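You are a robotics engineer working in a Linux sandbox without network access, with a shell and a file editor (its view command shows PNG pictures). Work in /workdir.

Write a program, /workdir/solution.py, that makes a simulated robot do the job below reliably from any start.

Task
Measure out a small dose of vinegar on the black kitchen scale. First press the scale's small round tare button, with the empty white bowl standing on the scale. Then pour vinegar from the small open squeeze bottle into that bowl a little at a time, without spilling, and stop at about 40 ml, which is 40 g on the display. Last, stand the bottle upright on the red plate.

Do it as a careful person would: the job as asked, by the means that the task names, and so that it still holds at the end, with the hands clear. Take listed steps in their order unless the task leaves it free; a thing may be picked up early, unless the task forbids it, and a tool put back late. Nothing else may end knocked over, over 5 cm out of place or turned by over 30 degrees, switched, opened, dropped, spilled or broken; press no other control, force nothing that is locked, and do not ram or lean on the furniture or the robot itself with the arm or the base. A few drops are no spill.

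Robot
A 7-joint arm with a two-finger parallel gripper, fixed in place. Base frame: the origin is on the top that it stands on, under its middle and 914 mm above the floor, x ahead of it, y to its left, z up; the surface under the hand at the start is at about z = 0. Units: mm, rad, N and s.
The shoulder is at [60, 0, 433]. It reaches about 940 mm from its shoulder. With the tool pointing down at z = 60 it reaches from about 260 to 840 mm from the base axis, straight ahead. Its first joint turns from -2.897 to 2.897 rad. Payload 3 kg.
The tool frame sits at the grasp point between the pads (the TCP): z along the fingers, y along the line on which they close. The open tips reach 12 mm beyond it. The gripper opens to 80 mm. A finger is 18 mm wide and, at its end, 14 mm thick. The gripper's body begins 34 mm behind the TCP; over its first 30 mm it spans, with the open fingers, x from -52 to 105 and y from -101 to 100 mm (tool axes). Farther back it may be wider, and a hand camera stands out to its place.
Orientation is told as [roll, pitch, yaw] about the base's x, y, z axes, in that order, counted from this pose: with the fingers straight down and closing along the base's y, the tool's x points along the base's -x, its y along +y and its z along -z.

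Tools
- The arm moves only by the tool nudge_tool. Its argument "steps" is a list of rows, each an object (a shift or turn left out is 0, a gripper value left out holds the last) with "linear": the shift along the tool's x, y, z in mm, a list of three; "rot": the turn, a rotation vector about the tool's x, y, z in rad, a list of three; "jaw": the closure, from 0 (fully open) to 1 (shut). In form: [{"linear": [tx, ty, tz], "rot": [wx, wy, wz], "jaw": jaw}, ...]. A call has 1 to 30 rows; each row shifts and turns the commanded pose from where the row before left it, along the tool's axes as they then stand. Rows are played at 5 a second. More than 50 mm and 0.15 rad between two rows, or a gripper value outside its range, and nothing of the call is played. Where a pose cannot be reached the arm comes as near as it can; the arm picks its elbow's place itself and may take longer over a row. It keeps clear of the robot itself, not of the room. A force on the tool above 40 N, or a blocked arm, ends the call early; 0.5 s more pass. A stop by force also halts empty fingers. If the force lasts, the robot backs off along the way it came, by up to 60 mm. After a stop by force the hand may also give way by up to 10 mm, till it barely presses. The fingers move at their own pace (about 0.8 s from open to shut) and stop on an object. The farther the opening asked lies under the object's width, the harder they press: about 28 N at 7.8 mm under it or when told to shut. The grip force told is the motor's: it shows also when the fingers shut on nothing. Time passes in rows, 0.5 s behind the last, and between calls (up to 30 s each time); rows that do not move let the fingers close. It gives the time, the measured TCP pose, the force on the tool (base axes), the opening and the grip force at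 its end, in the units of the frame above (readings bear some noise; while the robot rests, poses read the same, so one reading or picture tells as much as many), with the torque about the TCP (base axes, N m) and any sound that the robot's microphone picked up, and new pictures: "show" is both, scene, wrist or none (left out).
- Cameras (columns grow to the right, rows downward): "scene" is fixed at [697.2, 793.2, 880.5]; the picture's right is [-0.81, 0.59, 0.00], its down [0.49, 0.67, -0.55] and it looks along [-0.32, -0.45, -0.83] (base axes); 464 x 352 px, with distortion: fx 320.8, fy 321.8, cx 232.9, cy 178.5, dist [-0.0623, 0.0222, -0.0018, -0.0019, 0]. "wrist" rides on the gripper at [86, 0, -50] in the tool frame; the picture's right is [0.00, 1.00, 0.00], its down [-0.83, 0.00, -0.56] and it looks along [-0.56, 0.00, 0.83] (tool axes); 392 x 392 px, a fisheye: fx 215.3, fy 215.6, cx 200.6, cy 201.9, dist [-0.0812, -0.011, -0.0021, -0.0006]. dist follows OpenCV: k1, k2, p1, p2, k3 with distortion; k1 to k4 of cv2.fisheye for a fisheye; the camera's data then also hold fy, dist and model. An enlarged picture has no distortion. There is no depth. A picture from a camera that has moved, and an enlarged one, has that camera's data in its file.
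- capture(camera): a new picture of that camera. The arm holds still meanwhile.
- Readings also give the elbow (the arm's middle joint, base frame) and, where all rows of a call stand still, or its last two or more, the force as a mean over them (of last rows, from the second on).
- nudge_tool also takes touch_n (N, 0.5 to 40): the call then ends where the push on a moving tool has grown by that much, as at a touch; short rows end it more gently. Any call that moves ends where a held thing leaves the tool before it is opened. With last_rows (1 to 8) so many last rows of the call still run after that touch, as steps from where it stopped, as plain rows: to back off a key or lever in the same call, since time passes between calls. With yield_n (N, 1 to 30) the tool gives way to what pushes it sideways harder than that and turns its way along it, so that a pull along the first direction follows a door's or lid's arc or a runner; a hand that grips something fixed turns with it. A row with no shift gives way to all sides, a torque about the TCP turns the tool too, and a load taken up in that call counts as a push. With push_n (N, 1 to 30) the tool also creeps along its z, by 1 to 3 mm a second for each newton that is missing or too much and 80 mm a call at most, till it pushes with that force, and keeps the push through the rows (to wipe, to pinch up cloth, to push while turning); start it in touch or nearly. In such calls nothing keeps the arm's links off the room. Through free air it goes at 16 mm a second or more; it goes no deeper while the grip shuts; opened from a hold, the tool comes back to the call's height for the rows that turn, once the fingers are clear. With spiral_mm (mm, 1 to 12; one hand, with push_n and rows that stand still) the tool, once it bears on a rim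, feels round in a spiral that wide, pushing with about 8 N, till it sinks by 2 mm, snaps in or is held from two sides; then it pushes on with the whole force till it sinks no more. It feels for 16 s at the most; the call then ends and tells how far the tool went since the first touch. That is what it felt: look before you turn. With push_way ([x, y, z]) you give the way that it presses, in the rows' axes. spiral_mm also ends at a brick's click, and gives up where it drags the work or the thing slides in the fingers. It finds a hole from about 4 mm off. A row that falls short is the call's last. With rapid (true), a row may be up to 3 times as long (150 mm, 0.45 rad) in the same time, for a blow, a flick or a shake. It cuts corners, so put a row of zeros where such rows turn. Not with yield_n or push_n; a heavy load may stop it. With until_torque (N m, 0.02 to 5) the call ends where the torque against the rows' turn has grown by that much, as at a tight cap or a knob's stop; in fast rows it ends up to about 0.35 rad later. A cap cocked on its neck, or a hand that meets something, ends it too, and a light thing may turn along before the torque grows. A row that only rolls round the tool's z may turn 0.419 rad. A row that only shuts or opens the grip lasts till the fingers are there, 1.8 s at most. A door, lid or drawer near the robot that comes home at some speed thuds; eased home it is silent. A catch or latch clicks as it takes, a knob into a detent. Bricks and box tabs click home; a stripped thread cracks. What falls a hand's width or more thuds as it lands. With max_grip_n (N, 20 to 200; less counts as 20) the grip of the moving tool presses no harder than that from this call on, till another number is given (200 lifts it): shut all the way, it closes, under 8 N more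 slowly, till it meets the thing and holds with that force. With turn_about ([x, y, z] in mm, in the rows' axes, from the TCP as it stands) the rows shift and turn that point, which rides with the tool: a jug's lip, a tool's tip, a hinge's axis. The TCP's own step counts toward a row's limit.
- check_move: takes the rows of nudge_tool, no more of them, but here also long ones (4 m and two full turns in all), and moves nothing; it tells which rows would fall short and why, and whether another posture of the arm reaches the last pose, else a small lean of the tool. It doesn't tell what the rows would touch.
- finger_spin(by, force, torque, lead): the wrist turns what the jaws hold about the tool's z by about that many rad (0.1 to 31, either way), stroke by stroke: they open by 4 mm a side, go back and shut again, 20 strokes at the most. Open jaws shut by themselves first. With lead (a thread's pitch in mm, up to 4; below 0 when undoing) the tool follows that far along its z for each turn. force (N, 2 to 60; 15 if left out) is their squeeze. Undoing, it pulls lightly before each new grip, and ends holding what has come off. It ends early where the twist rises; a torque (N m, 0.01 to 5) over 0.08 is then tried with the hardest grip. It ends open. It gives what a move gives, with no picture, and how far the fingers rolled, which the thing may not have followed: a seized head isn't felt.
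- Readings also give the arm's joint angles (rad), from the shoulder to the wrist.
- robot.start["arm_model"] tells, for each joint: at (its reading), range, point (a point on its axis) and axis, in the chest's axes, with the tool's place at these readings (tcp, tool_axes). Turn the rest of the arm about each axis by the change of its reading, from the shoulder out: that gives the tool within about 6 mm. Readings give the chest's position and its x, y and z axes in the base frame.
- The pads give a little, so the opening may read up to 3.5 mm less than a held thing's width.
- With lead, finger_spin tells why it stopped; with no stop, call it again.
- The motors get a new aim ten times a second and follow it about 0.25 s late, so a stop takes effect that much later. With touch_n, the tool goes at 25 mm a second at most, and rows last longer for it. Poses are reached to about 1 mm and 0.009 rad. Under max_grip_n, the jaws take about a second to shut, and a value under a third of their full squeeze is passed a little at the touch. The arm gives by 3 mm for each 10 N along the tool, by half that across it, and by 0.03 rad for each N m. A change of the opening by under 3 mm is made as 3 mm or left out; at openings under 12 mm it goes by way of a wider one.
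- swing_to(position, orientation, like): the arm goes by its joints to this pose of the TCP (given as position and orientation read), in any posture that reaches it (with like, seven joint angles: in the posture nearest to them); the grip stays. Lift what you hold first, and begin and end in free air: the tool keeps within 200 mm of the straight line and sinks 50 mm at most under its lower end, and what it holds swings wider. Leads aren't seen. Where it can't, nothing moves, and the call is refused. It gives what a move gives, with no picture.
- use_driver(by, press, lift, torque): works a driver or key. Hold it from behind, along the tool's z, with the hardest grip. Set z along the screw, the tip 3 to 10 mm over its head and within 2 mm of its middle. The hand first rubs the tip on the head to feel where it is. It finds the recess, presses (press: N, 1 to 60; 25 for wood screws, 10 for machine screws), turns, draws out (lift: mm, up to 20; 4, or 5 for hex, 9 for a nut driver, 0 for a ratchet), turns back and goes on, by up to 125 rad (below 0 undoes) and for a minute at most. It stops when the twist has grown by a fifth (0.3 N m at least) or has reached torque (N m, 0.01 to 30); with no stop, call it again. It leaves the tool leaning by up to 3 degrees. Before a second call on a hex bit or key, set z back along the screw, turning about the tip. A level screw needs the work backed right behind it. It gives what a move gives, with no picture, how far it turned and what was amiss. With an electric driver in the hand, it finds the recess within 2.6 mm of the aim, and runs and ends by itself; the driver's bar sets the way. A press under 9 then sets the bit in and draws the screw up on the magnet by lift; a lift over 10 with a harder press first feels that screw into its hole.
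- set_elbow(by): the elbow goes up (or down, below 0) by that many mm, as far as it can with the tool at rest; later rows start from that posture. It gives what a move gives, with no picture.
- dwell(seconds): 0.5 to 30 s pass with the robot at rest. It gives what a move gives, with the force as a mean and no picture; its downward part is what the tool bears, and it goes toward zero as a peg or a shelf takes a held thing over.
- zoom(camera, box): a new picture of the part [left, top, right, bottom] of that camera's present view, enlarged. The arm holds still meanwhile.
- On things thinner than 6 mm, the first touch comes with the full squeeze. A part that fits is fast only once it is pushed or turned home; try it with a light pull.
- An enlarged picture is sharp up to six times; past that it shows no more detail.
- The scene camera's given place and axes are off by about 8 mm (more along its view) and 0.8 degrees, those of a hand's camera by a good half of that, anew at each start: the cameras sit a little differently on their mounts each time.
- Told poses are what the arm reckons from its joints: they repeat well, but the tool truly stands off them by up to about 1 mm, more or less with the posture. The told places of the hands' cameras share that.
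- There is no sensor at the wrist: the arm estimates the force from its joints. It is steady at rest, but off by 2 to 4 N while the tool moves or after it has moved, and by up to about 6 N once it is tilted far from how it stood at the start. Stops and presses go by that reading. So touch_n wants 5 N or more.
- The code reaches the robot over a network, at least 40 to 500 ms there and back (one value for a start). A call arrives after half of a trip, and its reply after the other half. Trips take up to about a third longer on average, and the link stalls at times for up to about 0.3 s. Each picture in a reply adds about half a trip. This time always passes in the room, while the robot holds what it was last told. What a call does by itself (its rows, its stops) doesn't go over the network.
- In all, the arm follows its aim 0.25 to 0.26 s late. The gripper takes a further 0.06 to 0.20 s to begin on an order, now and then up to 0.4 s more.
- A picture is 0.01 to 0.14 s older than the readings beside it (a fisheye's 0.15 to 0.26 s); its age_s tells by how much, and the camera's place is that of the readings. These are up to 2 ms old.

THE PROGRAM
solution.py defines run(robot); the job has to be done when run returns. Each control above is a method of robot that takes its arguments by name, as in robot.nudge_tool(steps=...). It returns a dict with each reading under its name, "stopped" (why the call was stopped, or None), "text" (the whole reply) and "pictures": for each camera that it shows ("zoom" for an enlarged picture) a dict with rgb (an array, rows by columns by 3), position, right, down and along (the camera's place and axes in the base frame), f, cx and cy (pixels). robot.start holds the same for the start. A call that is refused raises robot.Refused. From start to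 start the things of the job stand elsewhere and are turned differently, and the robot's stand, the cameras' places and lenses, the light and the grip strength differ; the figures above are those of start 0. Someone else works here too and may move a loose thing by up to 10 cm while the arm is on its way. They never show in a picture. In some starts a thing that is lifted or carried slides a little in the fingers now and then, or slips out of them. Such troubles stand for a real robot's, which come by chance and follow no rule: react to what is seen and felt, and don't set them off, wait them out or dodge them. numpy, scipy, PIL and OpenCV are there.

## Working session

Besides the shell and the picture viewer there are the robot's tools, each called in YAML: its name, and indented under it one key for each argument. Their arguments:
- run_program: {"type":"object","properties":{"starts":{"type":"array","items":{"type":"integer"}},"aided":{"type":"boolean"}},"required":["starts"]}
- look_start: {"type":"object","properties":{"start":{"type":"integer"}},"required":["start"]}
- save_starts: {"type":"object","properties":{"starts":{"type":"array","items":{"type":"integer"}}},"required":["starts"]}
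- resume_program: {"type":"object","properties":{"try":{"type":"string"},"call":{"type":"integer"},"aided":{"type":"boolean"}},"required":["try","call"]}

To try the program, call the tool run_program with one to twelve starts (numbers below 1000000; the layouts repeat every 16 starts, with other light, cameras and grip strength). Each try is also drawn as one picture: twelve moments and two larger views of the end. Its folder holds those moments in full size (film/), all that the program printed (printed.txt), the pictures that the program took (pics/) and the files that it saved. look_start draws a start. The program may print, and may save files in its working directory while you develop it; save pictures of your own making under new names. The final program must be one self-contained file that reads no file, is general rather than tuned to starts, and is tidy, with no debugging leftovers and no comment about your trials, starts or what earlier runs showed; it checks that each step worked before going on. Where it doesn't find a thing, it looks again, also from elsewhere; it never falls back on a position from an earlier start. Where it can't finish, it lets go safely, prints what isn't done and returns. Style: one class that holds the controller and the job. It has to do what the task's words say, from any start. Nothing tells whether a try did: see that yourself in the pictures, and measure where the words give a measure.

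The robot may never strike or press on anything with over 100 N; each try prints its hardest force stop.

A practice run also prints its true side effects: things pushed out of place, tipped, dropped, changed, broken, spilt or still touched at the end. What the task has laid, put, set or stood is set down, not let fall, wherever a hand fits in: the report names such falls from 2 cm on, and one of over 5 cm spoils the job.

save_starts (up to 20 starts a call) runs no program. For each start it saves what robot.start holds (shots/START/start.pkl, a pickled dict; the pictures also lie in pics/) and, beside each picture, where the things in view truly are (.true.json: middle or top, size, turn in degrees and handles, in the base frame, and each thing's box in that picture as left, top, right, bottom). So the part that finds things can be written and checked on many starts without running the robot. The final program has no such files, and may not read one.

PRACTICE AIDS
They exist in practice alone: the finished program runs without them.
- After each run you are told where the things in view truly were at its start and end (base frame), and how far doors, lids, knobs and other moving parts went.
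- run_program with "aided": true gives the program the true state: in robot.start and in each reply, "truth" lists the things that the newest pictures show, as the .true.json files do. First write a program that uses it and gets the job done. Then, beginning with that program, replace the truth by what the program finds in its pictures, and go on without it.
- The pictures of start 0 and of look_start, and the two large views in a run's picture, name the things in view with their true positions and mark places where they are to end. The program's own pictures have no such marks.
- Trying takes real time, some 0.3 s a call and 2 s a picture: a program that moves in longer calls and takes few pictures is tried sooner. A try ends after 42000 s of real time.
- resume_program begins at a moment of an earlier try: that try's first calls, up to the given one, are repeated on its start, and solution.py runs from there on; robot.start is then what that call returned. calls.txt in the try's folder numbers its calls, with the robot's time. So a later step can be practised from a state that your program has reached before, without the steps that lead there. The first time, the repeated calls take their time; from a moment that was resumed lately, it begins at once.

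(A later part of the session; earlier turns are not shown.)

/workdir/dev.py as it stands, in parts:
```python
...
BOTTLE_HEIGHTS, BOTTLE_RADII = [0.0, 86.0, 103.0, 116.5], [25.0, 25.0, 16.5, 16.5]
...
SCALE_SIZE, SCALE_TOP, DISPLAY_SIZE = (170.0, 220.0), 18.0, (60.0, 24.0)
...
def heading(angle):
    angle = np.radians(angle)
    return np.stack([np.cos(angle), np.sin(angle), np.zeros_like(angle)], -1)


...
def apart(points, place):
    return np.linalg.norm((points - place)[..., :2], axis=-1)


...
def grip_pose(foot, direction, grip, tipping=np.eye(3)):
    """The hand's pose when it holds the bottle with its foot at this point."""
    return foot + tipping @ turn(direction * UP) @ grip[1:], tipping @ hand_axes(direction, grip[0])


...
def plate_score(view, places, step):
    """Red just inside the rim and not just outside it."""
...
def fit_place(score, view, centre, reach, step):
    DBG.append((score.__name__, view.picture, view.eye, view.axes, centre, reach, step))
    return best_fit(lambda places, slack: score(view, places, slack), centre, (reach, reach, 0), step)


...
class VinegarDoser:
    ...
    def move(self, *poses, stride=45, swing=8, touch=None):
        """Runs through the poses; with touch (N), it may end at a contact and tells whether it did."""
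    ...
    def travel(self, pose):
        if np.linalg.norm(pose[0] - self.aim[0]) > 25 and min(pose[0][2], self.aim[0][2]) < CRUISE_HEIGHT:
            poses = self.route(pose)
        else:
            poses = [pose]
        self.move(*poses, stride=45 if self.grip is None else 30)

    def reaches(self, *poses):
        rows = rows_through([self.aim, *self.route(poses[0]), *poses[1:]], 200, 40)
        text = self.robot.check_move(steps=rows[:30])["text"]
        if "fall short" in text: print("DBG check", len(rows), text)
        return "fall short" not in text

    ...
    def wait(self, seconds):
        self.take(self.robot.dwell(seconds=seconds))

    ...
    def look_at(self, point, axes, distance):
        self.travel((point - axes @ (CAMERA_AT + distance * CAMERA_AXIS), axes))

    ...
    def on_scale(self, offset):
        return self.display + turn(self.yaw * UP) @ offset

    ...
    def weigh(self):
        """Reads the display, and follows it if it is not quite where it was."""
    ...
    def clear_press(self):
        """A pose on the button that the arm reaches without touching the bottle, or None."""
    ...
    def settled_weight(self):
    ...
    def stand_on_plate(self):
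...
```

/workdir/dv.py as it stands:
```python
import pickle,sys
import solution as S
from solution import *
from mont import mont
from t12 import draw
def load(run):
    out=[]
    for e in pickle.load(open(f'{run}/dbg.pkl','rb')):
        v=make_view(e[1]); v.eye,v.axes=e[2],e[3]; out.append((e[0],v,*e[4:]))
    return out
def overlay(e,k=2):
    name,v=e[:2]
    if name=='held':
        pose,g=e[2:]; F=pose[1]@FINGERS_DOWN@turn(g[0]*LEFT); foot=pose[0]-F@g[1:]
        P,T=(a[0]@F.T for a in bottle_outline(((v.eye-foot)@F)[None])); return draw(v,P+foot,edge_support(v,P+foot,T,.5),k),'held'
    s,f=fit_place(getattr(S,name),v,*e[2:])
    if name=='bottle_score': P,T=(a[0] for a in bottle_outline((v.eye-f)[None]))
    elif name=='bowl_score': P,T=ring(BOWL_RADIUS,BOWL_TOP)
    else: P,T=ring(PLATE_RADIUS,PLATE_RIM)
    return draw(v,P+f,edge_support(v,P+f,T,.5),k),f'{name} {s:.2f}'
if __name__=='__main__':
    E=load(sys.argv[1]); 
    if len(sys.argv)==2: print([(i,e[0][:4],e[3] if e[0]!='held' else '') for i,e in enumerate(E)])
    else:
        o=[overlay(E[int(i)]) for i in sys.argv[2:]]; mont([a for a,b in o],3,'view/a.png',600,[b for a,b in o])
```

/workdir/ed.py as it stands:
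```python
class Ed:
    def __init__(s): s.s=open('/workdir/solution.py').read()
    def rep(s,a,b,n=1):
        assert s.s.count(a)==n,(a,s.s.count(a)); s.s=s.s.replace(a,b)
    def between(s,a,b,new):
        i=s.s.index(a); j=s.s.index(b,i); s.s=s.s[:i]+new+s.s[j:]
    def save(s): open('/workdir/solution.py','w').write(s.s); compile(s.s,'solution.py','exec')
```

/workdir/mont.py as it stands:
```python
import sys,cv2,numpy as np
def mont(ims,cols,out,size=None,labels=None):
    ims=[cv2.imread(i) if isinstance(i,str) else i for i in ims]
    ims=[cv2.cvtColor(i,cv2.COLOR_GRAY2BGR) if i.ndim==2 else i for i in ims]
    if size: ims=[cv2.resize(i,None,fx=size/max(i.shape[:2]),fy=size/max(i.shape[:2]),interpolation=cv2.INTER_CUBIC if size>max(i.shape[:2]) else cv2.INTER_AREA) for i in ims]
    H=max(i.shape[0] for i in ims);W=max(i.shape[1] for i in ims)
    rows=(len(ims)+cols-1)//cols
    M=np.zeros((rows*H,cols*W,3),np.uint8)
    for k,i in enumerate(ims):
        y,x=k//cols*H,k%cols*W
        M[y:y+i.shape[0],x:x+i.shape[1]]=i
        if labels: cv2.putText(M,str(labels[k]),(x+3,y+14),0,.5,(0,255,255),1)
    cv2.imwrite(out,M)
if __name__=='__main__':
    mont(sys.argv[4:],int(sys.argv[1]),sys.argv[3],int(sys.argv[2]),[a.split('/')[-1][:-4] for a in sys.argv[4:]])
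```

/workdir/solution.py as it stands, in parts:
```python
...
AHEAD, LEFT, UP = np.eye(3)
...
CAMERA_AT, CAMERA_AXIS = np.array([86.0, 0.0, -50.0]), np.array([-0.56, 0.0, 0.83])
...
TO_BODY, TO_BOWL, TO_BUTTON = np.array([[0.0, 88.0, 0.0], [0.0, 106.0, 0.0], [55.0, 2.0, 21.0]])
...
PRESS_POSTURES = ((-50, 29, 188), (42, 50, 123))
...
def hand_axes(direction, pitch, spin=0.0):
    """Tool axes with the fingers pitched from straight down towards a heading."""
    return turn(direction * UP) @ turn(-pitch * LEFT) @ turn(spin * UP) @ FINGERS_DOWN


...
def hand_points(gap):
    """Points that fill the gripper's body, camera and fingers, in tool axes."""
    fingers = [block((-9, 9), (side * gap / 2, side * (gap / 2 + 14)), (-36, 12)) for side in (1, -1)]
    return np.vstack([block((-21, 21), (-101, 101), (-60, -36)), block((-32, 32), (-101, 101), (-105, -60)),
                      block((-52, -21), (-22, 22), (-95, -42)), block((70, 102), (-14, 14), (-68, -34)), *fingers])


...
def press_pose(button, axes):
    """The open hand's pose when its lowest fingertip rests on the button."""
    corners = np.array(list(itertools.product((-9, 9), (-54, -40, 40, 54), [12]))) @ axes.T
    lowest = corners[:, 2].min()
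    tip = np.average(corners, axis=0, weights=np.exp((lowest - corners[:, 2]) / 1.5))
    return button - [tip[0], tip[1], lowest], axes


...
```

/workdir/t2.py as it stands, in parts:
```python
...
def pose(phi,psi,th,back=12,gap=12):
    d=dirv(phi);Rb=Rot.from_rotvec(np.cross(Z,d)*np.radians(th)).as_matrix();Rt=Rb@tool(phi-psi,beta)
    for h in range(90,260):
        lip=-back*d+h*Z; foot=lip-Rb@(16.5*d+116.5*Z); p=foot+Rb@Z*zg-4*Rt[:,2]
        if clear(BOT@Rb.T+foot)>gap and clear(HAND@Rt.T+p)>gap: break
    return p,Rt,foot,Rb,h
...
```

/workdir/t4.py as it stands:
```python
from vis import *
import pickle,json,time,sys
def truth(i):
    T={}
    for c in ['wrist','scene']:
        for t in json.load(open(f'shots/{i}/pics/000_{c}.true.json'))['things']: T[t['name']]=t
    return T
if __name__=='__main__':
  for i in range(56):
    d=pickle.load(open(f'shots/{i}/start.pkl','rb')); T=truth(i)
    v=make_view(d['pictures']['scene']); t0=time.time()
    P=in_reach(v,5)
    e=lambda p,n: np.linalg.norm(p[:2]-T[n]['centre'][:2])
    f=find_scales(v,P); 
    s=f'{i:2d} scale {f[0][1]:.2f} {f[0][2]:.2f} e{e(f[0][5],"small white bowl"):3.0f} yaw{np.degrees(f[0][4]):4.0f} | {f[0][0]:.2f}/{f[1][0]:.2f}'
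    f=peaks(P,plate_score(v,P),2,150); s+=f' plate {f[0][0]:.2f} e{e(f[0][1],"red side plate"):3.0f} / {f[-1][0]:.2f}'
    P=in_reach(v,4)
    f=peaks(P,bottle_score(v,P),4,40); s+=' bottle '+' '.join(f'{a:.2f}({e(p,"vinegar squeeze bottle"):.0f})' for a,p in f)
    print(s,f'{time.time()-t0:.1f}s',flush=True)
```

run_program:
  starts: [2,5,9,10,11,12,13,14]
  aided: true

```text
start 2: the program ran to its end; ended at 199 s after 99 calls; force stops 0; side effects: none; picture: runs/015_start2/film.png
truly, at the start (base frame, mm): kitchen scale tare button middle [667.0, 593.0, 19.0], slid to -0.0 (shut 0.0, open 2.0); vinegar squeeze bottle middle [634.0, 429.0, 58.0], turned 146.0 degrees; small white bowl middle [552.0, 620.0, 46.0], turned 45.0 degrees; red side plate middle [325.0, 251.0, 14.0], turned 106.0 degrees
truly, at the end (base frame, mm): kitchen scale tare button middle [667.0, 593.0, 19.0], slid to -0.0 (shut 0.0, open 2.0); vinegar squeeze bottle middle [634.0, 429.0, 58.0], turned 146.0 degrees; small white bowl middle [552.0, 620.0, 46.0], turned 45.0 degrees; red side plate middle [325.0, 251.0, 14.0], turned 106.0 degrees; kitchen scale middle [566.0, 608.0, 9.0], turned 49.0 degrees; nozzle cap middle [566.0, 848.0, 23.0], turned 45.0 degrees; dial middle [361.0, 686.0, 48.0], turned to 0.0 degrees (shut 0.0, open 355.0); kitchen timer middle [361.0, 686.0, 17.0], turned 35.0 degrees; clean frying tongs middle [799.0, 878.0, 15.0], turned 135.0 degrees; lid middle [258.0, 838.0, 264.0], turned 45.0 degrees
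truly, parts that move: kitchen scale tare button slides from 0 (shut) to 2 (open) mm: -0 at the start, -0 to -0 on the way, -0 at the end; dial turns from 0 (shut) to 355 (open) degrees: 0 at the start, 0 to 0 on the way, 0 at the end; pan unit top drawer slides from 0 (shut) to 460 (open) mm: 0 at the start, 0 to 0 on the way, 0 at the end
ottle wrist 30 0.8 [634.4 428.8   0. ]
DBG room -50 -8
DBG room 42 32
DBG display 0.42 [629.9 550.8   0. ] 47.3
DBG unreadable g [[170, 22, 40, 59]]
DBG display 0.44 [629.9 551.2   0. ] 46.6
DBG unreadable g [[169, 21, 41, 60]]
DBG display 0.47 [631.8 551.9   0. ] 50.2
DBG unreadable g [[163, 22, 40, 59]]
Trouble: the display cannot be read
DBG plate [320. 264.   0.] [0.46]
DBG scale 0.49 0.73 [0.93, 0.34] [548. 616.   0.] [628.5 549.4   0. ] 47.6
DBG display 1.0 [630.  550.9   0. ] 49.1 1.0
DBG display 1.0 [629.6 551.3   0. ] 48.4 1.0
DBG display 0.99 [630.4 551.3   0. ] 49.1 1.0
DBG calib [ -6.62  -2.42  12.44   0.16  -0.12   0.02 630.05 551.28  48.78] 0.27 0.5
DBG bowl 0.86 [555.32 619.13   0.  ]
DBG bottle wrist 30 0.77 [634.4 428.4   0. ]
DBG room -50 -8
DBG room 42 32
DBG display 0.4 [630.4 551.3   0. ] 47.3
DBG display 0.45 [630.4 550.9   0. ] 48.1
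DBG unreadable g [[168, 21, 40, 60]]
DBG display 0.48 [630.8 552.4   0. ] 48.1
DBG unreadable g [[163, 23, 40, 60]]
Trouble: the display cannot be read
DBG plate [324. 260.   0.] [0.45]
DBG scale 0.51 0.75 [0.93, 0.36] [548. 616.   0.] [629.  549.9   0. ] 47.6
DBG display 1.0 [630.1 551.    0. ] 49.1 1.0
DBG display 1.0 [630.9 551.    0. ] 48.4 1.0
DBG display 0.99 [630.5 551.4   0. ] 49.1 1.0
DBG calib [ -7.01  -2.63  12.13   0.09  -0.07   0.04 630.4  551.32  48.73] 0.18 0.38
DBG bowl 0.82 [556.23 618.73   0.  ]
DBG bottle wrist 30 0.78 [634.4 428.8   0. ]
DBG room -50 -8
DBG room 42 32
DBG display 0.4 [630.  550.6   0. ] 47.3
DBG unreadable g [[168, 20, 41, 60]]
DBG display 0.46 [630.  550.6   0. ] 48.0
DBG unreadable g [[169, 21, 40, 60]]
DBG display 0.46 [638.7 543.8   0. ] 60.2
DBG unreadable ? [[172, 0, 47, 53]]
Trouble: the display cannot be read
DBG plate [328. 256.   0.] [0.93]
DBG scale 0.9 0.73 [0.93, 0.33] [552. 616.   0.] [628.5 548.9   0. ] 47.6
DBG display 1.0 [630.4 551.1   0. ] 49.1 1.0
DBG display 1.0 [630.4 551.5   0. ] 48.4 1.0
DBG display 0.99 [630.4 551.1   0. ] 49.1 1.0
DBG calib [ -6.88  -2.64  12.15   0.08  -0.09   0.03 630.35 551.16  48.77] 0.13 0.24
DBG bowl 0.83 [555.13 618.53   0.  ]
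DBG bottle wrist 30 0.79 [634.4 428.8   0. ]
DBG room -50 -8
DBG room 42 32
DBG display 0.37 [630.3 550.4   0. ] 48.8
DBG display 0.44 [630.3 550.4   0. ] 48.8
DBG unreadable g [[167, 21, 41, 60]]
DBG display 0.43 [639.  543.7   0. ] 60.9
DBG unreadable ? [[170, 0, 48, 52]]
Trouble: the display cannot be read
Not done: tare the scale; pour 40 g of vinegar; stand the bottle on the plate
DBG pours

start 5: the program ran to its end; ended at 225 s after 149 calls; force stops 0; side effects: none; picture: runs/015_start5/film.png
truly, at the start (base frame, mm): kitchen scale tare button middle [841.0, -2.0, 19.0], slid to -0.0 (shut 0.0, open 2.0); vinegar squeeze bottle middle [460.0, -6.0, 58.0], turned 43.0 degrees; small white bowl middle [779.0, 98.0, 46.0], turned 0.0 degrees; red side plate middle [471.0, 165.0, 14.0], turned -175.0 degrees
truly, at the end (base frame, mm): kitchen scale tare button middle [841.0, -2.0, 19.0], slid to -0.0 (shut 0.0, open 2.0); vinegar squeeze bottle middle [470.0, 166.0, 63.0], turned 66.0 degrees; small white bowl middle [779.0, 98.0, 46.0], turned 0.0 degrees; red side plate middle [471.0, 165.0, 14.0], turned -175.0 degrees; dial middle [690.0, 280.0, 48.0], turned to 0.0 degrees (shut 0.0, open 355.0); kitchen scale middle [780.0, 80.0, 9.0], turned 4.0 degrees; kitchen timer middle [690.0, 280.0, 17.0], turned -10.0 degrees
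truly, parts that move: kitchen scale tare button slides from 0 (shut) to 2 (open) mm: -0 at the start, -0 to 1.5 on the way, -0 at the end; dial turns from 0 (shut) to 355 (open) degrees: 0 at the start, 0 to 0 on the way, 0 at the end; induction plate heat dial turns from 210 (shut) to 0 (open) degrees: 210 at the start, 210 to 210 on the way, 210 at the end; kitchen tongs arm turns from 0 (shut) to 7 (open) degrees: -0 at the start, -0 to -0 on the way, -0 at the end
DBG plate [480. 160.   0.] [0.96]
DBG bottle scene 24 0.76 [468.8  -9.    0. ]
DBG scale 0.68 0.61 [0.89, 0.35] [776. 100.   0.] [783.5  -6.2   0. ] 3.1
DBG display 0.98 [785.  -4.   0.] 3.8 1.03
DBG display 0.99 [782.4  -8.1   0. ] 3.1 1.03
DBG display 0.98 [785.4 -10.4   0. ] 3.8 1.03
DBG calib [ -5.81  -2.41   7.38   0.11   0.07   0.05 785.48  -7.1    3.54] 0.16 0.31
DBG bowl 0.75 [780.44  94.2    0.  ]
DBG bottle wrist 30 0.82 [459.4  -7.1   0. ]
DBG room -50 213
DBG before tare 135 [786.2  -6.7   0. ] 3.5
DBG press [ 0.1 -0.1 -3.3] click [-2.2, 0.4, 1.9]
The scale is tared.
DBG bottle wrist 30 0.83 [459.8  -7.5   0. ]
DBG plate 0.72 [471. 163.   0.]
DBG bottle wrist 30 0.67 [460.1  -7.5   0. ]
DBG bottle wrist 3 0.59 [459.4  -7.1   0. ]
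DBG grip 70 49.0 21.1
   DBG truth [-5.3  0.5 82.4] 0 0.2
DBG bowl 0.86 [776.94  95.2    0.  ]
   DBG truth [-5.2 -0.4 81.4] 0 0.3
DBG sight plate 0.81 [470. 165.   0.]
   DBG truth [-5.2  0.4 82.7] 0 0.4
DBG sight plate 0.42 [465. 189.   0.]
   DBG truth [-5.2  0.5 81.8] 0 0.4
DBG set down [-0.6  1.1 -0.6]
DBG bottle wrist 30 0.8 [469.6 165.8   5. ]
DBG sight plate 0.84 [471. 165.   0.]
Done: 40 g are in the bowl and the bottle stands on the plate.
DBG pours 86.0/7 88.0/14 90.0/23 92.0/31 93.0/37 93.3/40

start 9: the program ran to its end; ended at 212 s after 145 calls; force stops 0; side effects: none; picture: runs/015_start9/film.png
truly, at the start (base frame, mm): kitchen scale tare button middle [631.0, 628.0, 19.0], slid to -0.0 (shut 0.0, open 2.0); vinegar squeeze bottle middle [334.0, 370.0, 58.0], turned 67.0 degrees; small white bowl middle [517.0, 655.0, 46.0], turned 45.0 degrees; red side plate middle [291.0, 538.0, 14.0], turned 54.0 degrees; kitchen tongs middle [-140.0, 524.0, 98.0], turned 45.0 degrees; kitchen tongs arm middle [-162.0, 537.0, 98.0], turned to -0.0 degrees (shut 0.0, open 7.0); upper sheet pan middle [-285.0, 507.0, 79.0], turned 45.0 degrees; chicken cutlet middle [-231.0, 604.0, 75.0]; lower sheet pan middle [-285.0, 507.0, 72.0], turned 45.0 degrees; chicken cutlet middle [-298.0, 524.0, 74.0]; walnut chopping board middle [-192.0, 617.0, 29.0], turned 46.0 degrees
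truly, at the end (base frame, mm): kitchen scale tare button middle [631.0, 628.0, 19.0], slid to -0.0 (shut 0.0, open 2.0); vinegar squeeze bottle middle [291.0, 536.0, 63.0], turned 79.0 degrees; small white bowl middle [517.0, 655.0, 46.0], turned 45.0 degrees; red side plate middle [291.0, 538.0, 14.0], turned 54.0 degrees; kitchen scale middle [530.0, 643.0, 9.0], turned 49.0 degrees; dial middle [325.0, 721.0, 48.0], turned to 0.0 degrees (shut 0.0, open 355.0); kitchen timer middle [325.0, 721.0, 17.0], turned 35.0 degrees
truly, parts that move: kitchen scale tare button slides from 0 (shut) to 2 (open) mm: -0 at the start, -0 to 2 on the way, -0 at the end; kitchen tongs arm turns from 0 (shut) to 7 (open) degrees: -0 at the start, -0 to -0 on the way, -0 at the end; dial turns from 0 (shut) to 355 (open) degrees: 0 at the start, 0 to 0 on the way, 0 at the end; induction plate heat dial turns from 210 (shut) to 0 (open) degrees: 210 at the start, 210 to 210 on the way, 210 at the end
DBG plate [300. 536.   0.] [0.99]
DBG bottle scene 24 0.85 [337.4 366.5   0. ]
DBG scale 0.64 0.65 [0.9, 0.36] [516. 648.   0.] [597.5 579.9   0. ] 47.6
DBG display 0.98 [596.  582.9   0. ] 48.3 1.03
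DBG display 0.99 [599.8 588.5   0. ] 48.3 1.03
DBG display 0.99 [595.6 592.3   0. ] 49.0 1.03
DBG calib [ -5.13   2.96   3.73  -0.14  -0.09  -0.06 595.47 587.39  48.65] 0.1 0.22
DBG bowl 0.69 [519.89 654.92   0.  ]
DBG bottle wrist 30 0.78 [333.2 371.8   0. ]
DBG room -50 234
DBG before tare 135 [595.5 587.4   0. ] 48.7
DBG press [ 0.6  0.8 -3.5] click [-2.0, 0.2, 5.5]
The scale is tared.
DBG bottle wrist 30 0.75 [333.2 371.8   0. ]
DBG plate 0.74 [293. 538.   0.]
DBG bottle wrist 30 0.72 [333.2 371.8   0. ]
DBG bottle wrist 3 0.58 [333.2 369.9   0. ]
DBG grip 70 49.5 31.4
   DBG truth [-3.6  0.2 83.8] 0 0.3
DBG bowl 0.82 [517.39 652.92   0.  ]
   DBG truth [-3.5  0.1 83.8] 0 0.4
DBG sight plate 0.77 [291. 537.   0.]
   DBG truth [-4.3  0.5 83.8] 0 0.3
DBG sight plate 0.48 [278. 555.   0.]
   DBG truth [-3.8 -0.3 82.9] 0 0.3
DBG set down [-0.9  0.4  0.9]
DBG bottle wrist 30 0.77 [290.6 537.4   5. ]
DBG sight plate 0.84 [293. 541.   0.]
Done: 40 g are in the bowl and the bottle stands on the plate.
DBG pours 84.0/5 86.0/12 88.0/21 90.0/30 91.2/36 91.5/40

start 10: the program ran to its end; ended at 211 s after 150 calls; force stops 0; side effects: none; picture: runs/015_start10/film.png
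truly, at the start (base frame, mm): kitchen scale tare button middle [561.0, 558.0, 19.0], slid to -0.0 (shut 0.0, open 2.0); vinegar squeeze bottle middle [458.0, 370.0, 58.0], turned 90.0 degrees; small white bowl middle [446.0, 584.0, 46.0], turned 45.0 degrees; red side plate middle [258.0, 392.0, 14.0], turned -57.0 degrees
truly, at the end (base frame, mm): kitchen scale tare button middle [561.0, 558.0, 19.0], slid to -0.0 (shut 0.0, open 2.0); vinegar squeeze bottle middle [257.0, 395.0, 63.0], turned 104.0 degrees; small white bowl middle [446.0, 584.0, 46.0], turned 45.0 degrees; red side plate middle [258.0, 392.0, 14.0], turned -57.0 degrees; kitchen scale middle [460.0, 573.0, 9.0], turned 49.0 degrees; dial middle [255.0, 650.0, 48.0], turned to 0.0 degrees (shut 0.0, open 355.0); kitchen timer middle [255.0, 650.0, 17.0], turned 35.0 degrees
truly, parts that move: kitchen scale tare button slides from 0 (shut) to 2 (open) mm: -0 at the start, -0 to 1 on the way, -0 at the end; dial turns from 0 (shut) to 355 (open) degrees: 0 at the start, 0 to 0 on the way, 0 at the end; pan unit top drawer slides from 0 (shut) to 460 (open) mm: 0 at the start, 0 to 0 on the way, 0 at the end; induction plate heat dial turns from 210 (shut) to 0 (open) degrees: 210 at the start, 210 to 210 on the way, 210 at the end
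DBG plate [264. 380.   0.] [0.97]
DBG bottle scene 24 0.6 [465.1 354.5   0. ]
DBG scale 0.8 0.65 [0.93, 0.36] [440. 572.   0.] [518.4 509.5   0. ] 48.4
DBG display 0.99 [518.4 511.    0. ] 49.1 1.0
DBG display 0.99 [528.6 509.5   0. ] 49.1 1.0
DBG display 0.99 [530.1 518.9   0. ] 49.1 1.0
DBG calib [ -6.28  -1.13  -0.85  -0.03  -0.13   0.   524.14 516.04  49.03] 0.08 0.15
DBG bowl 0.62 [449.6  583.55   0.  ]
DBG bottle wrist 30 0.62 [458.  370.2   0. ]
DBG room -50 31
DBG before tare 135 [524.9 515.3   0. ] 49.0
DBG press [-0.5  0.8 -2.6] click [1.8, -5.4, 2.0]
The scale is tared.
DBG bottle wrist 30 0.67 [458.  370.2   0. ]
DBG plate 0.92 [261. 391.   0.]
DBG bottle wrist 30 0.59 [457.6 370.6   0. ]
DBG bottle wrist 3 0.5 [457.2 371.4   0. ]
DBG grip 70 49.4 33.2
   DBG truth [-4.3  0.3 81.9] 0 0.3
DBG bowl 0.78 [446.6  583.05   0.  ]
   DBG truth [-4.3  0.3 81.9] 0 0.2
DBG sight plate 0.81 [258. 395.   0.]
   DBG truth [-5.9  0.1 82.5] 1 0.3
DBG sight plate 0.49 [252. 401.   0.]
   DBG truth [-5.6 -0.4 82.2] 0 0.2
DBG set down [ 0.1  0.1 -0.2]
DBG bottle wrist 30 0.66 [256.9 394.2   5. ]
DBG sight plate 0.85 [257. 392.   0.]
Done: 40 g are in the bowl and the bottle stands on the plate.
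DBG pours 86.0/6 88.0/13 90.0/22 92.0/31 93.0/36 93.3/40

start 11: the program ran to its end; ended at 209 s after 142 calls; force stops 0; side effects: none; picture: runs/015_start11/film.png
truly, at the start (base frame, mm): kitchen scale tare button middle [561.0, 558.0, 19.0], slid to -0.0 (shut 0.0, open 2.0); vinegar squeeze bottle middle [397.0, 276.0, 58.0], turned 155.0 degrees; small white bowl middle [446.0, 584.0, 46.0], turned 45.0 degrees; red side plate middle [291.0, 404.0, 14.0], turned -64.0 degrees
truly, at the end (base frame, mm): kitchen scale tare button middle [561.0, 558.0, 19.0], slid to -0.0 (shut 0.0, open 2.0); vinegar squeeze bottle middle [291.0, 406.0, 63.0], turned 166.0 degrees; small white bowl middle [446.0, 584.0, 46.0], turned 45.0 degrees; red side plate middle [291.0, 404.0, 14.0], turned -64.0 degrees; kitchen scale middle [460.0, 573.0, 9.0], turned 49.0 degrees; dial middle [255.0, 650.0, 48.0], turned to 0.0 degrees (shut 0.0, open 355.0); kitchen timer middle [255.0, 650.0, 17.0], turned 35.0 degrees
truly, parts that move: kitchen scale tare button slides from 0 (shut) to 2 (open) mm: -0 at the start, -0 to 1.3 on the way, -0 at the end; dial turns from 0 (shut) to 355 (open) degrees: 0 at the start, 0 to 0 on the way, 0 at the end; pan unit top drawer slides from 0 (shut) to 460 (open) mm: 0 at the start, 0 to 0 on the way, 0 at the end; induction plate heat dial turns from 210 (shut) to 0 (open) degrees: 210 at the start, 210 to 210 on the way, 210 at the end
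DBG plate [296. 420.   0.] [0.95]
DBG bottle scene 24 0.65 [398.1 288.4   0. ]
DBG scale 0.88 0.64 [0.92, 0.35] [448. 584.   0.] [528.5 521.4   0. ] 47.6
DBG display 0.98 [530.4 521.8   0. ] 48.4 1.0
DBG display 0.99 [521.  523.3   0. ] 48.4 1.0
DBG display 0.99 [520.3 514.6   0. ] 48.4 0.9700000000000001
DBG calib [  8.03   0.9   -2.18   0.02   0.05  -0.02 525.25 517.1   48.73] 0.04 0.1
DBG bowl 0.69 [450.58 584.02   0.  ]
DBG bottle wrist 30 0.81 [397.8 277.5   0. ]
DBG room -50 142
DBG before tare 135 [526.  517.1   0. ] 48.7
DBG press [ 0.2  1.2 -2.2] click [-1.1, -1.6, 0.5]
The scale is tared.
DBG bottle wrist 30 0.81 [397.8 277.5   0. ]
DBG plate 0.74 [295. 404.   0.]
DBG bottle wrist 30 0.74 [398.1 276.8   0. ]
DBG bottle wrist 3 0.56 [397.  277.9   0. ]
DBG grip 70 49.0 30.0
DBG held 0.69 [44.2 -5.4  1.1 84.9] 49.0 75.3
   DBG truth [-4.6  0.2 82.9] 0 0.4
DBG bowl 0.79 [447.58 583.52   0.  ]
   DBG truth [-4.8  0.2 82.5] 4 3.9
DBG sight plate 0.97 [290. 407.   0.]
DBG held 0.66 [40.5 -8.8  0.4 83.8] 47.2 189.3
   DBG truth [-11.5  -0.3  82.7] 4 3.6
DBG sight plate 0.81 [289. 406.   0.]
   DBG truth [-11.4   0.1  81.8] 0 7.3
DBG set down [ 0.7 -0.4  0.5]
DBG bottle wrist 30 0.67 [291.5 406.2   5. ]
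DBG sight plate 0.85 [293. 406.   0.]
Done: 40 g are in the bowl and the bottle stands on the plate.
DBG pours 82.0/5 84.0/13 86.0/21 88.0/30 89.2/36 89.5/40

start 12: the program ran to its end; ended at 169 s after 150 calls; force stops 0; side effects: none; picture: runs/015_start12/film.png
truly, at the start (base frame, mm): kitchen scale tare button middle [631.0, 628.0, 19.0], slid to -0.0 (shut 0.0, open 2.0); vinegar squeeze bottle middle [497.0, 364.0, 58.0], turned -6.0 degrees; small white bowl middle [517.0, 655.0, 46.0], turned 45.0 degrees; red side plate middle [318.0, 474.0, 14.0], turned -72.0 degrees; kitchen tongs middle [-140.0, 524.0, 98.0], turned 45.0 degrees; kitchen tongs arm middle [-162.0, 537.0, 98.0], turned to -0.0 degrees (shut 0.0, open 7.0); chicken cutlet middle [-231.0, 604.0, 75.0]; upper sheet pan middle [-285.0, 507.0, 79.0], turned 45.0 degrees
truly, at the end (base frame, mm): kitchen scale tare button middle [631.0, 629.0, 19.0], slid to -0.0 (shut 0.0, open 2.0); vinegar squeeze bottle middle [316.0, 476.0, 63.0], turned 15.0 degrees; small white bowl middle [517.0, 655.0, 46.0], turned 45.0 degrees; red side plate middle [318.0, 474.0, 14.0], turned -72.0 degrees; kitchen scale middle [530.0, 643.0, 9.0], turned 49.0 degrees; dial middle [325.0, 721.0, 48.0], turned to 0.0 degrees (shut 0.0, open 355.0); kitchen timer middle [325.0, 721.0, 17.0], turned 35.0 degrees
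truly, parts that move: kitchen scale tare button slides from 0 (shut) to 2 (open) mm: -0 at the start, -0 to 0.5 on the way, -0 at the end; kitchen tongs arm turns from 0 (shut) to 7 (open) degrees: -0 at the start, -0 to -0 on the way, -0 at the end; dial turns from 0 (shut) to 355 (open) degrees: 0 at the start, 0 to 0 on the way, 0 at the end; pan unit top drawer slides from 0 (shut) to 460 (open) mm: 0 at the start, 0 to 0 on the way, 0 at the end; induction plate heat dial turns from 210 (shut) to 0 (open) degrees: 210 at the start, 210 to 210 on the way, 210 at the end
DBG plate [316. 480.   0.] [0.99]
DBG bottle scene 24 0.47 [496.6 367.4   0. ]
DBG bottle scene 24 0.15 [ -82.9 -241.1    0. ]
DBG bottle scene 24 0.19 [541.  657.4   0. ]
DBG bottle scene 24 0.13 [   5.4 -268.2    0. ]
DBG bottle scene 24 0.17 [258.6 513.9   0. ]
DBG scale 0.83 0.69 [0.92, 0.33] [520. 652.   0.] [599.5 585.9   0. ] 48.6
DBG display 0.99 [600.6 585.9   0. ] 49.3 1.0
DBG display 0.99 [597.3 591.1   0. ] 48.6 1.0
DBG display 0.99 [594.3 588.1   0. ] 48.6 1.0
DBG calib [  2.53   3.    -0.4    0.02  -0.04  -0.06 597.08 586.65  48.98] 0.18 0.34
DBG bowl 0.68 [520.6  654.22   0.  ]
DBG bottle wrist 30 0.61 [498.5 363.2   0. ]
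DBG room -50 112
DBG before tare 135 [597.5 586.3   0. ] 49.0
DBG press [ 1.6  1.8 -1.3] click [0.3, 1.6, 3.6]
The scale is tared.
DBG bottle wrist 30 0.59 [498.9 362.9   0. ]
DBG plate 0.91 [321. 471.   0.]
DBG bottle wrist 30 0.6 [498.5 364.4   0. ]
DBG bottle wrist 3 0.48 [497.8 365.5   0. ]
DBG grip 70 48.7 28.6
   DBG truth [-4.9  0.1 81.4] 0 0.1
DBG bowl 0.82 [519.6  654.22   0.  ]
   DBG truth [-4.9 -0.2 81.9] 0 0.4
DBG sight plate 0.97 [318. 476.   0.]
   DBG truth [-5.4  0.4 81.9] 0 0.1
DBG sight plate 0.61 [316. 478.   0.]
   DBG truth [-5.2  0.1 81.8] 0 0.1
DBG set down [-1.1  1.  -0.7]
DBG bottle wrist 30 0.65 [318.  474.5   5. ]
DBG sight plate 0.85 [320. 475.   0.]
Done: 40 g are in the bowl and the bottle stands on the plate.
DBG pours 88.0/12 90.0/20 92.0/29 93.4/36 93.7/40

start 13: the program ran to its end; ended at 168 s after 144 calls; force stops 0; side effects: none; picture: runs/015_start13/film.png
truly, at the start (base frame, mm): kitchen scale tare button middle [791.0, -2.0, 19.0], slid to -0.0 (shut 0.0, open 2.0); vinegar squeeze bottle middle [447.0, -64.0, 58.0], turned 51.0 degrees; small white bowl middle [729.0, 98.0, 46.0], turned 0.0 degrees; red side plate middle [500.0, 124.0, 14.0], turned 102.0 degrees; kitchen tongs middle [172.0, 470.0, 98.0], turned 0.0 degrees; kitchen tongs arm middle [165.0, 495.0, 98.0], turned to -0.0 degrees (shut 0.0, open 7.0); lid middle [675.0, 460.0, 264.0], turned 0.0 degrees; chicken cutlet middle [164.0, 591.0, 75.0]; walnut chopping board middle [200.0, 572.0, 29.0], turned 1.0 degrees; upper sheet pan middle [57.0, 560.0, 79.0], turned 0.0 degrees; dial middle [640.0, 280.0, 48.0], turned to 0.0 degrees (shut 0.0, open 355.0); lower sheet pan middle [57.0, 560.0, 72.0], turned 0.0 degrees
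truly, at the end (base frame, mm): kitchen scale tare button middle [791.0, -2.0, 19.0], slid to -0.0 (shut 0.0, open 2.0); vinegar squeeze bottle middle [503.0, 125.0, 63.0], turned 76.0 degrees; small white bowl middle [729.0, 98.0, 46.0], turned 0.0 degrees; red side plate middle [500.0, 124.0, 14.0], turned 102.0 degrees; kitchen scale middle [730.0, 80.0, 9.0], turned 4.0 degrees; dial middle [640.0, 280.0, 48.0], turned to 0.0 degrees (shut 0.0, open 355.0); kitchen timer middle [640.0, 280.0, 17.0], turned -10.0 degrees
truly, parts that move: kitchen scale tare button slides from 0 (shut) to 2 (open) mm: -0 at the start, -0 to 1 on the way, -0 at the end; kitchen tongs arm turns from 0 (shut) to 7 (open) degrees: -0 at the start, -0 to -0 on the way, -0 at the end; dial turns from 0 (shut) to 355 (open) degrees: 0 at the start, 0 to 0 on the way, 0 at the end; pan unit top drawer slides from 0 (shut) to 460 (open) mm: 0 at the start, 0 to 0 on the way, 0 at the end; induction plate heat dial turns from 210 (shut) to 0 (open) degrees: 210 at the start, 210 to 210 on the way, 210 at the end
DBG plate [500. 128.   0.] [0.94]
DBG bottle scene 24 0.65 [450.5 -62.2   0. ]
DBG scale 0.6 0.56 [0.87, 0.37] [720.  96.   0.] [743.5  -9.7   0. ] 3.1
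DBG display 0.99 [742.7  -6.7   0. ] 4.5 1.03
DBG display 0.99 [739.7   0.    0. ] 4.5 1.06
DBG display 1.0 [733.4  -3.7   0. ] 4.5 1.03
DBG calib [ -0.84   0.57   7.95  -0.15   0.14  -0.01 737.74  -5.92   4.46] 0.16 0.34
DBG bowl 0.7 [731.01  95.26   0.  ]
DBG bottle wrist 30 0.78 [447.9 -64.9   0. ]
DBG room -50 171
DBG before tare 135 [737.4  -7.4   0. ] 4.5
DBG press [ 0.5 -1.1 -1.7] click [-0.9, -1.5, 1.5]
The scale is tared.
DBG bottle wrist 30 0.76 [449.4 -63.8   0. ]
DBG plate 0.79 [500. 120.   0.]
DBG bottle wrist 30 0.74 [448.6 -64.5   0. ]
DBG bottle wrist 3 0.65 [450.1 -61.5   0. ]
DBG grip 70 49.0 31.8
   DBG truth [-5.  -0.7 82.1] 0 0.1
DBG bowl 0.83 [734.01  98.26   0.  ]
   DBG truth [-4.9 -0.8 82.9] 0 0.3
DBG sight plate 0.95 [504. 123.   0.]
   DBG truth [-5.2 -0.1 82.8] 0 0.3
DBG sight plate 0.6 [503. 133.   0.]
   DBG truth [-5.9 -0.  82.6] 1 0.3
DBG set down [-0.4  0.8 -0.1]
DBG bottle wrist 30 0.74 [503.6 123.8   5. ]
DBG sight plate 0.84 [503. 124.   0.]
Done: 39 g are in the bowl and the bottle stands on the plate.
DBG pours 86.0/5 88.0/13 90.0/22 92.0/28 93.6/37 93.9/39

start 14: the program ran to its end; ended at 207 s after 153 calls; force stops 0; side effects: none; picture: runs/015_start14/film.png
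truly, at the start (base frame, mm): kitchen scale tare button middle [631.0, 629.0, 19.0], slid to -0.0 (shut 0.0, open 2.0); vinegar squeeze bottle middle [350.0, 407.0, 58.0], turned -121.0 degrees; small white bowl middle [517.0, 655.0, 46.0], turned 45.0 degrees; red side plate middle [211.0, 349.0, 14.0], turned -132.0 degrees; kitchen scale middle [530.0, 643.0, 9.0], turned 49.0 degrees
truly, at the end (base frame, mm): kitchen scale tare button middle [631.0, 629.0, 19.0], slid to -0.0 (shut 0.0, open 2.0); vinegar squeeze bottle middle [214.0, 347.0, 63.0], turned -114.0 degrees; small white bowl middle [517.0, 655.0, 46.0], turned 45.0 degrees; red side plate middle [211.0, 349.0, 14.0], turned -132.0 degrees
truly, parts that move: kitchen scale tare button slides from 0 (shut) to 2 (open) mm: -0 at the start, -0 to 1.7 on the way, -0 at the end; dial turns from 0 (shut) to 355 (open) degrees: 0 at the start, 0 to 0 on the way, 0 at the end; induction plate heat dial turns from 210 (shut) to 0 (open) degrees: 210 at the start, 210 to 210 on the way, 210 at the end; kitchen tongs arm turns from 0 (shut) to 7 (open) degrees: -0 at the start, -0 to -0 on the way, -0 at the end
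DBG plate [236. 336.   0.] [0.88]
DBG bottle scene 24 0.64 [376.  394.1   0. ]
DBG scale 0.63 0.68 [0.91, 0.33] [516. 652.   0.] [596.  586.9   0. ] 47.6
DBG display 0.98 [596.  588.4   0. ] 49.1 1.0
DBG display 0.98 [594.9 590.3   0. ] 49.1 1.0
DBG display 0.98 [594.1 588.8   0. ] 49.1 1.0
DBG calib [  0.43   0.45   1.07  -0.09  -0.05  -0.02 594.97 588.53  48.91] 0.18 0.34
DBG bowl 0.72 [519.09 656.2    0.  ]
DBG bottle wrist 30 0.57 [350.9 407.2   0. ]
DBG room -50 205
DBG before tare 135 [595.3 588.2   0. ] 48.9
DBG press [-0.2  1.3 -2.4] click [-0.1, 4.5, 4.1]
The scale is tared.
DBG bottle wrist 30 0.56 [349.8 408.    0. ]
DBG plate 0.96 [211. 352.   0.]
DBG bottle wrist 30 0.52 [349.  408.8   0. ]
DBG bottle wrist 3 0.57 [349.  409.9   0. ]
DBG grip 70 48.7 26.7
   DBG truth [-2.4 -0.5 83.3] 0 0.5
DBG bowl 0.77 [518.09 655.2    0.  ]
   DBG truth [-2.3 -0.7 82. ] 0 0.3
DBG sight plate 0.92 [211. 352.   0.]
DBG held 0.63 [43.9 -4.6  0.8 84.9] 47.5 188.6
   DBG truth [-4.1 -0.8 82.6] 2 0.1
DBG sight plate 0.65 [206. 355.   0.]
   DBG truth [-3.9 -1.2 83.7] 2 4.0
DBG set down [ 1.1 -0.4 -1.2]
DBG bottle wrist 30 0.72 [213.6 350.5   5. ]
DBG sight plate 0.84 [213. 353.   0.]
Done: 40 g are in the bowl and the bottle stands on the plate.
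DBG pours 86.0/4 88.0/9 90.0/17 92.0/25 94.0/34 94.4/37 94.7/40
```

```bash
cd /workdir && python3 mont.py 3 520 view/a.png $(ls runs/015_start2/pics/*zoom.png | sed -n '7,9p'); cat > t23.py <<'EOF'
from dv import *
from t4 import truth
import glob
for run in sorted(glob.glob('runs/01[45]_*')):
    E=load(run); n=int(run.split('start')[1]); P=np.array(truth(n)['red side plate']['centre'])*[1,1,0]
    for i,e in enumerate(E):
        if e[0]=='plate_score' and e[1].eye[2]<130:
            s,f=fit_place(S.plate_score,e[1],*e[2:])
            print(run,(e[1].eye-P).round(),f'{s:.2f}',(f-P).round(),'at truth',S.plate_score(e[1],P[None],1).round(2),'near',[round(float(fit_place(S.plate_score,e[1],P+d,8,4)[0]),2) for d in [0,*(30*heading(np.arange(0,360,60.)))]])
EOF
python3 t23.py
```

```text
runs/014_start4 [ 96. -29. 103.] 0.51 [-11.  12.   0.] at truth [0.35] near [0.51, 0.24, 0.11, 0.51, 0.44, 0.17, 0.21]
runs/014_start5 [  4. -99. 102.] 0.48 [ 2. 15.  0.] at truth [0.46] near [0.52, 0.08, 0.48, 0.46, 0.25, 0.29, 0.27]
runs/014_start6 [ 47. -83.  98.] 0.57 [-3.  4.  0.] at truth [0.48] near [0.57, 0.18, 0.37, 0.54, 0.42, 0.21, 0.22]
runs/014_start7 [ 63. -66.  98.] 0.46 [-7.  8.  0.] at truth [0.42] near [0.5, 0.17, 0.06, 0.43, 0.4, 0.23, 0.22]
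runs/014_start8 [ 85. -75. 110.] 0.77 [-3.  1.  0.] at truth [0.76] near [0.77, 0.26, 0.26, 0.34, 0.22, 0.32, 0.35]
runs/015_start10 [ 67. -68. 109.] 0.49 [-6.  9.  0.] at truth [0.4] near [0.54, 0.13, 0.2, 0.45, 0.44, 0.18, 0.2]
runs/015_start11 [ 73. -86. 111.] 0.81 [-2.  2.  0.] at truth [0.77] near [0.81, 0.26, 0.35, 0.37, 0.2, 0.29, 0.28]
runs/015_start12 [ 65. -77. 100.] 0.61 [-2.  4.  0.] at truth [0.48] near [0.61, 0.19, 0.35, 0.56, 0.39, 0.18, 0.19]
runs/015_start13 [ -5. -94.  98.] 0.60 [3. 9. 0.] at truth [0.34] near [0.6, 0.14, 0.56, 0.46, 0.12, 0.19, 0.21]
runs/015_start14 [ 74. -68. 110.] 0.65 [-5.  6.  0.] at truth [0.5] near [0.65, 0.22, 0.32, 0.6, 0.37, 0.21, 0.23]
runs/015_start5 [  4. -90. 101.] 0.42 [-6. 24.  0.] at truth [0.37] near [0.5, 0.07, 0.42, 0.42, 0.16, 0.24, 0.22]
runs/015_start9 [ 66. -67. 104.] 0.48 [-13.  17.   0.] at truth [0.45] near [0.52, 0.18, 0.07, 0.48, 0.42, 0.19, 0.19]
```

View /workdir/view/a.png

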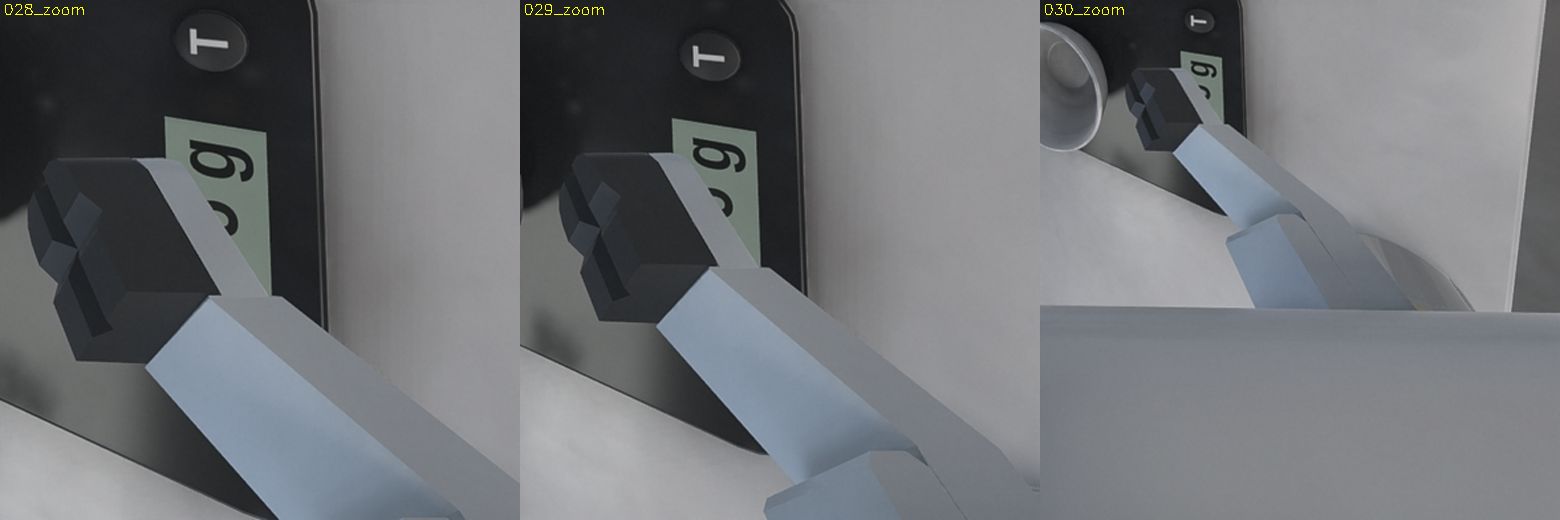

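```bash
cd /workdir && cat > t24.py <<'EOF'
from solution import *
np.set_printoptions(suppress=True,precision=1)
D=np.array([0,0,18.])
for d,p,s in PRESS_POSTURES:
    pos,ax=press_pose(TO_BUTTON,hand_axes(d,p,s)); print('posture',d,pos,ax.round(2))
    h=pos+130*UP; across=ax[:,1]*[1,1,0]; h2=h+across*((D-h)@ax[:,1])/(across@across)
    for name,q in [('hover',h),('shift',h2)]+[(f'look{r}',D-ax@(CAMERA_AT+r*CAMERA_AXIS)) for r in (250,300)]:
        c=(D-q)@ax-CAMERA_AT
        print(name,q,'lowest',(hand_points(80)@ax.T+q)[:,2].min().round(),'dist',np.linalg.norm(c).round(),'side',np.degrees(np.arctan2(c[1],np.hypot(c[0],c[2]))).round(),'down',np.degrees(np.arctan2(c@[-.83,0,-.56],c@CAMERA_AXIS)).round(),'incid',np.degrees(np.arccos(-(ax@c)[2]/np.linalg.norm(c))).round())
EOF
python3 t24.py
```

```text
posture -50 [ 24.7 -33.5  39.5] [[ 0.7 -0.7  0.3]
 [-0.6 -0.7 -0.4]
 [ 0.5  0.1 -0.9]]
hover [ 24.7 -33.5 169.5] lowest 151.0 dist 254.0 side -4.0 down 16.0 incid 21.0
shift [ 36.9 -20.4 169.5] lowest 151.0 dist 254.0 side 0.0 down 16.0 incid 22.0
look250 [-13.3  27.5 181.7] lowest 163.0 dist 250.0 side 0.0 down 0.0 incid 7.0
look300 [ -7.6  26.8 231.4] lowest 213.0 dist 300.0 side 0.0 down 0.0 incid 7.0
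posture 42 [57.4 33.7 67.2] [[ 0.8 -0.   0.6]
 [-0.4 -0.8  0.5]
 [ 0.4 -0.6 -0.6]]
hover [ 57.4  33.7 197.2] lowest 147.0 dist 268.0 side 32.0 down 25.0 incid 23.0
shift [  48.6 -152.7  197.2] lowest 147.0 dist 338.0 side -0.0 down 16.0 incid 43.0
look250 [ -45.3 -101.7  141.8] lowest 91.0 dist 250.0 side -0.0 down -0.0 incid 40.0
look300 [ -45.9 -133.9  180.1] lowest 130.0 dist 300.0 side 0.0 down 0.0 incid 40.0
```

```bash
cd /workdir && python3 - <<'EOF'
from ed import Ed
e=Ed()
e.rep('''        self.travel((point - axes @ (CAMERA_AT + distance * CAMERA_AXIS), axes))
''','''        """Aims the wrist camera at a point, keeping the whole hand higher than the bottle."""
        position = point - axes @ (CAMERA_AT + distance * CAMERA_AXIS)
        position[2] = max(position[2], BOTTLE_HEIGHTS[-1] + 25 - (hand_points(80) @ axes[2]).min())
        self.travel((position, axes))
''')
e.between("        pose = self.clear_press()\n        if pose is None:\n            self.stand_on_plate()","            self.wait(1)\n            if self.weigh() == 0",'''        axes = self.press_axes()
        if axes is None:
            self.stand_on_plate()
            axes = self.press_axes()
        if axes is None:
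            raise RuntimeError("the tare button is out of reach")
        self.look_at(self.display + SCALE_TOP * UP, axes, 250)
        self.weigh()
        for force in (8, 15, 28):
            position = press_position(self.on_scale(TO_BUTTON), axes)
            self.move((position + 130 * UP, axes), (position + 8 * UP, axes), stride=25)
            self.move((position - (4 + 0.4 * force) * UP, axes), stride=1.5, touch=force)
            print("DBG press", (self.pose[0] - position).round(1), self.readings.get("heard"), self.readings["contact_force"])
            self.move((position + 130 * UP, axes), stride=25)
            self.look_at(self.display + SCALE_TOP * UP, axes, 250)
''')
e.rep('''            self.wait(1)
            if self.weigh() == 0:''','''            if self.settled_weight() == 0:''')
e.between("    def clear_press","    # The bottle",'''    def press_axes(self):
        """Tool axes with which the arm reaches the button without touching the bottle, or None."""
        for direction, pitch, spin in PRESS_POSTURES:
            axes = hand_axes(self.yaw + direction, pitch, spin)
            position = press_position(self.on_scale(TO_BUTTON), axes)
            points = hand_points(80) @ axes.T + position
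            room = apart(points[points[:, 2] < BOTTLE_HEIGHTS[-1] + 10], self.bottle).min() - BOTTLE_RADII[0]
            print("DBG room", direction, round(room))
            if room > 12 and self.reaches((position + 130 * UP, axes), (position - 3 * UP, axes)):
                return axes
        return None

''')
e.rep('''def press_pose(button, axes):
    """The open hand's pose when''','''def press_position(button, axes):
    """The open hand's TCP when''')
e.rep("return button - [tip[0], tip[1], lowest], axes","return button - [tip[0], tip[1], lowest]")
e.rep("self.move(grip_pose(foot + 45 * UP, direction, self.grip), stride=20)","self.move(grip_pose(foot - 45 * heading(direction) + 60 * UP, direction, self.grip), stride=20)")
e.rep("        self.move(grip_pose(foot + 8 * UP, direction, self.grip), stride=10)","        self.move(*(grip_pose(foot + height * UP, direction, self.grip) for height in (45, 8)), stride=12)")
e.save()
EOF
cp solution.py dev.py
```

```text
(no output)
```

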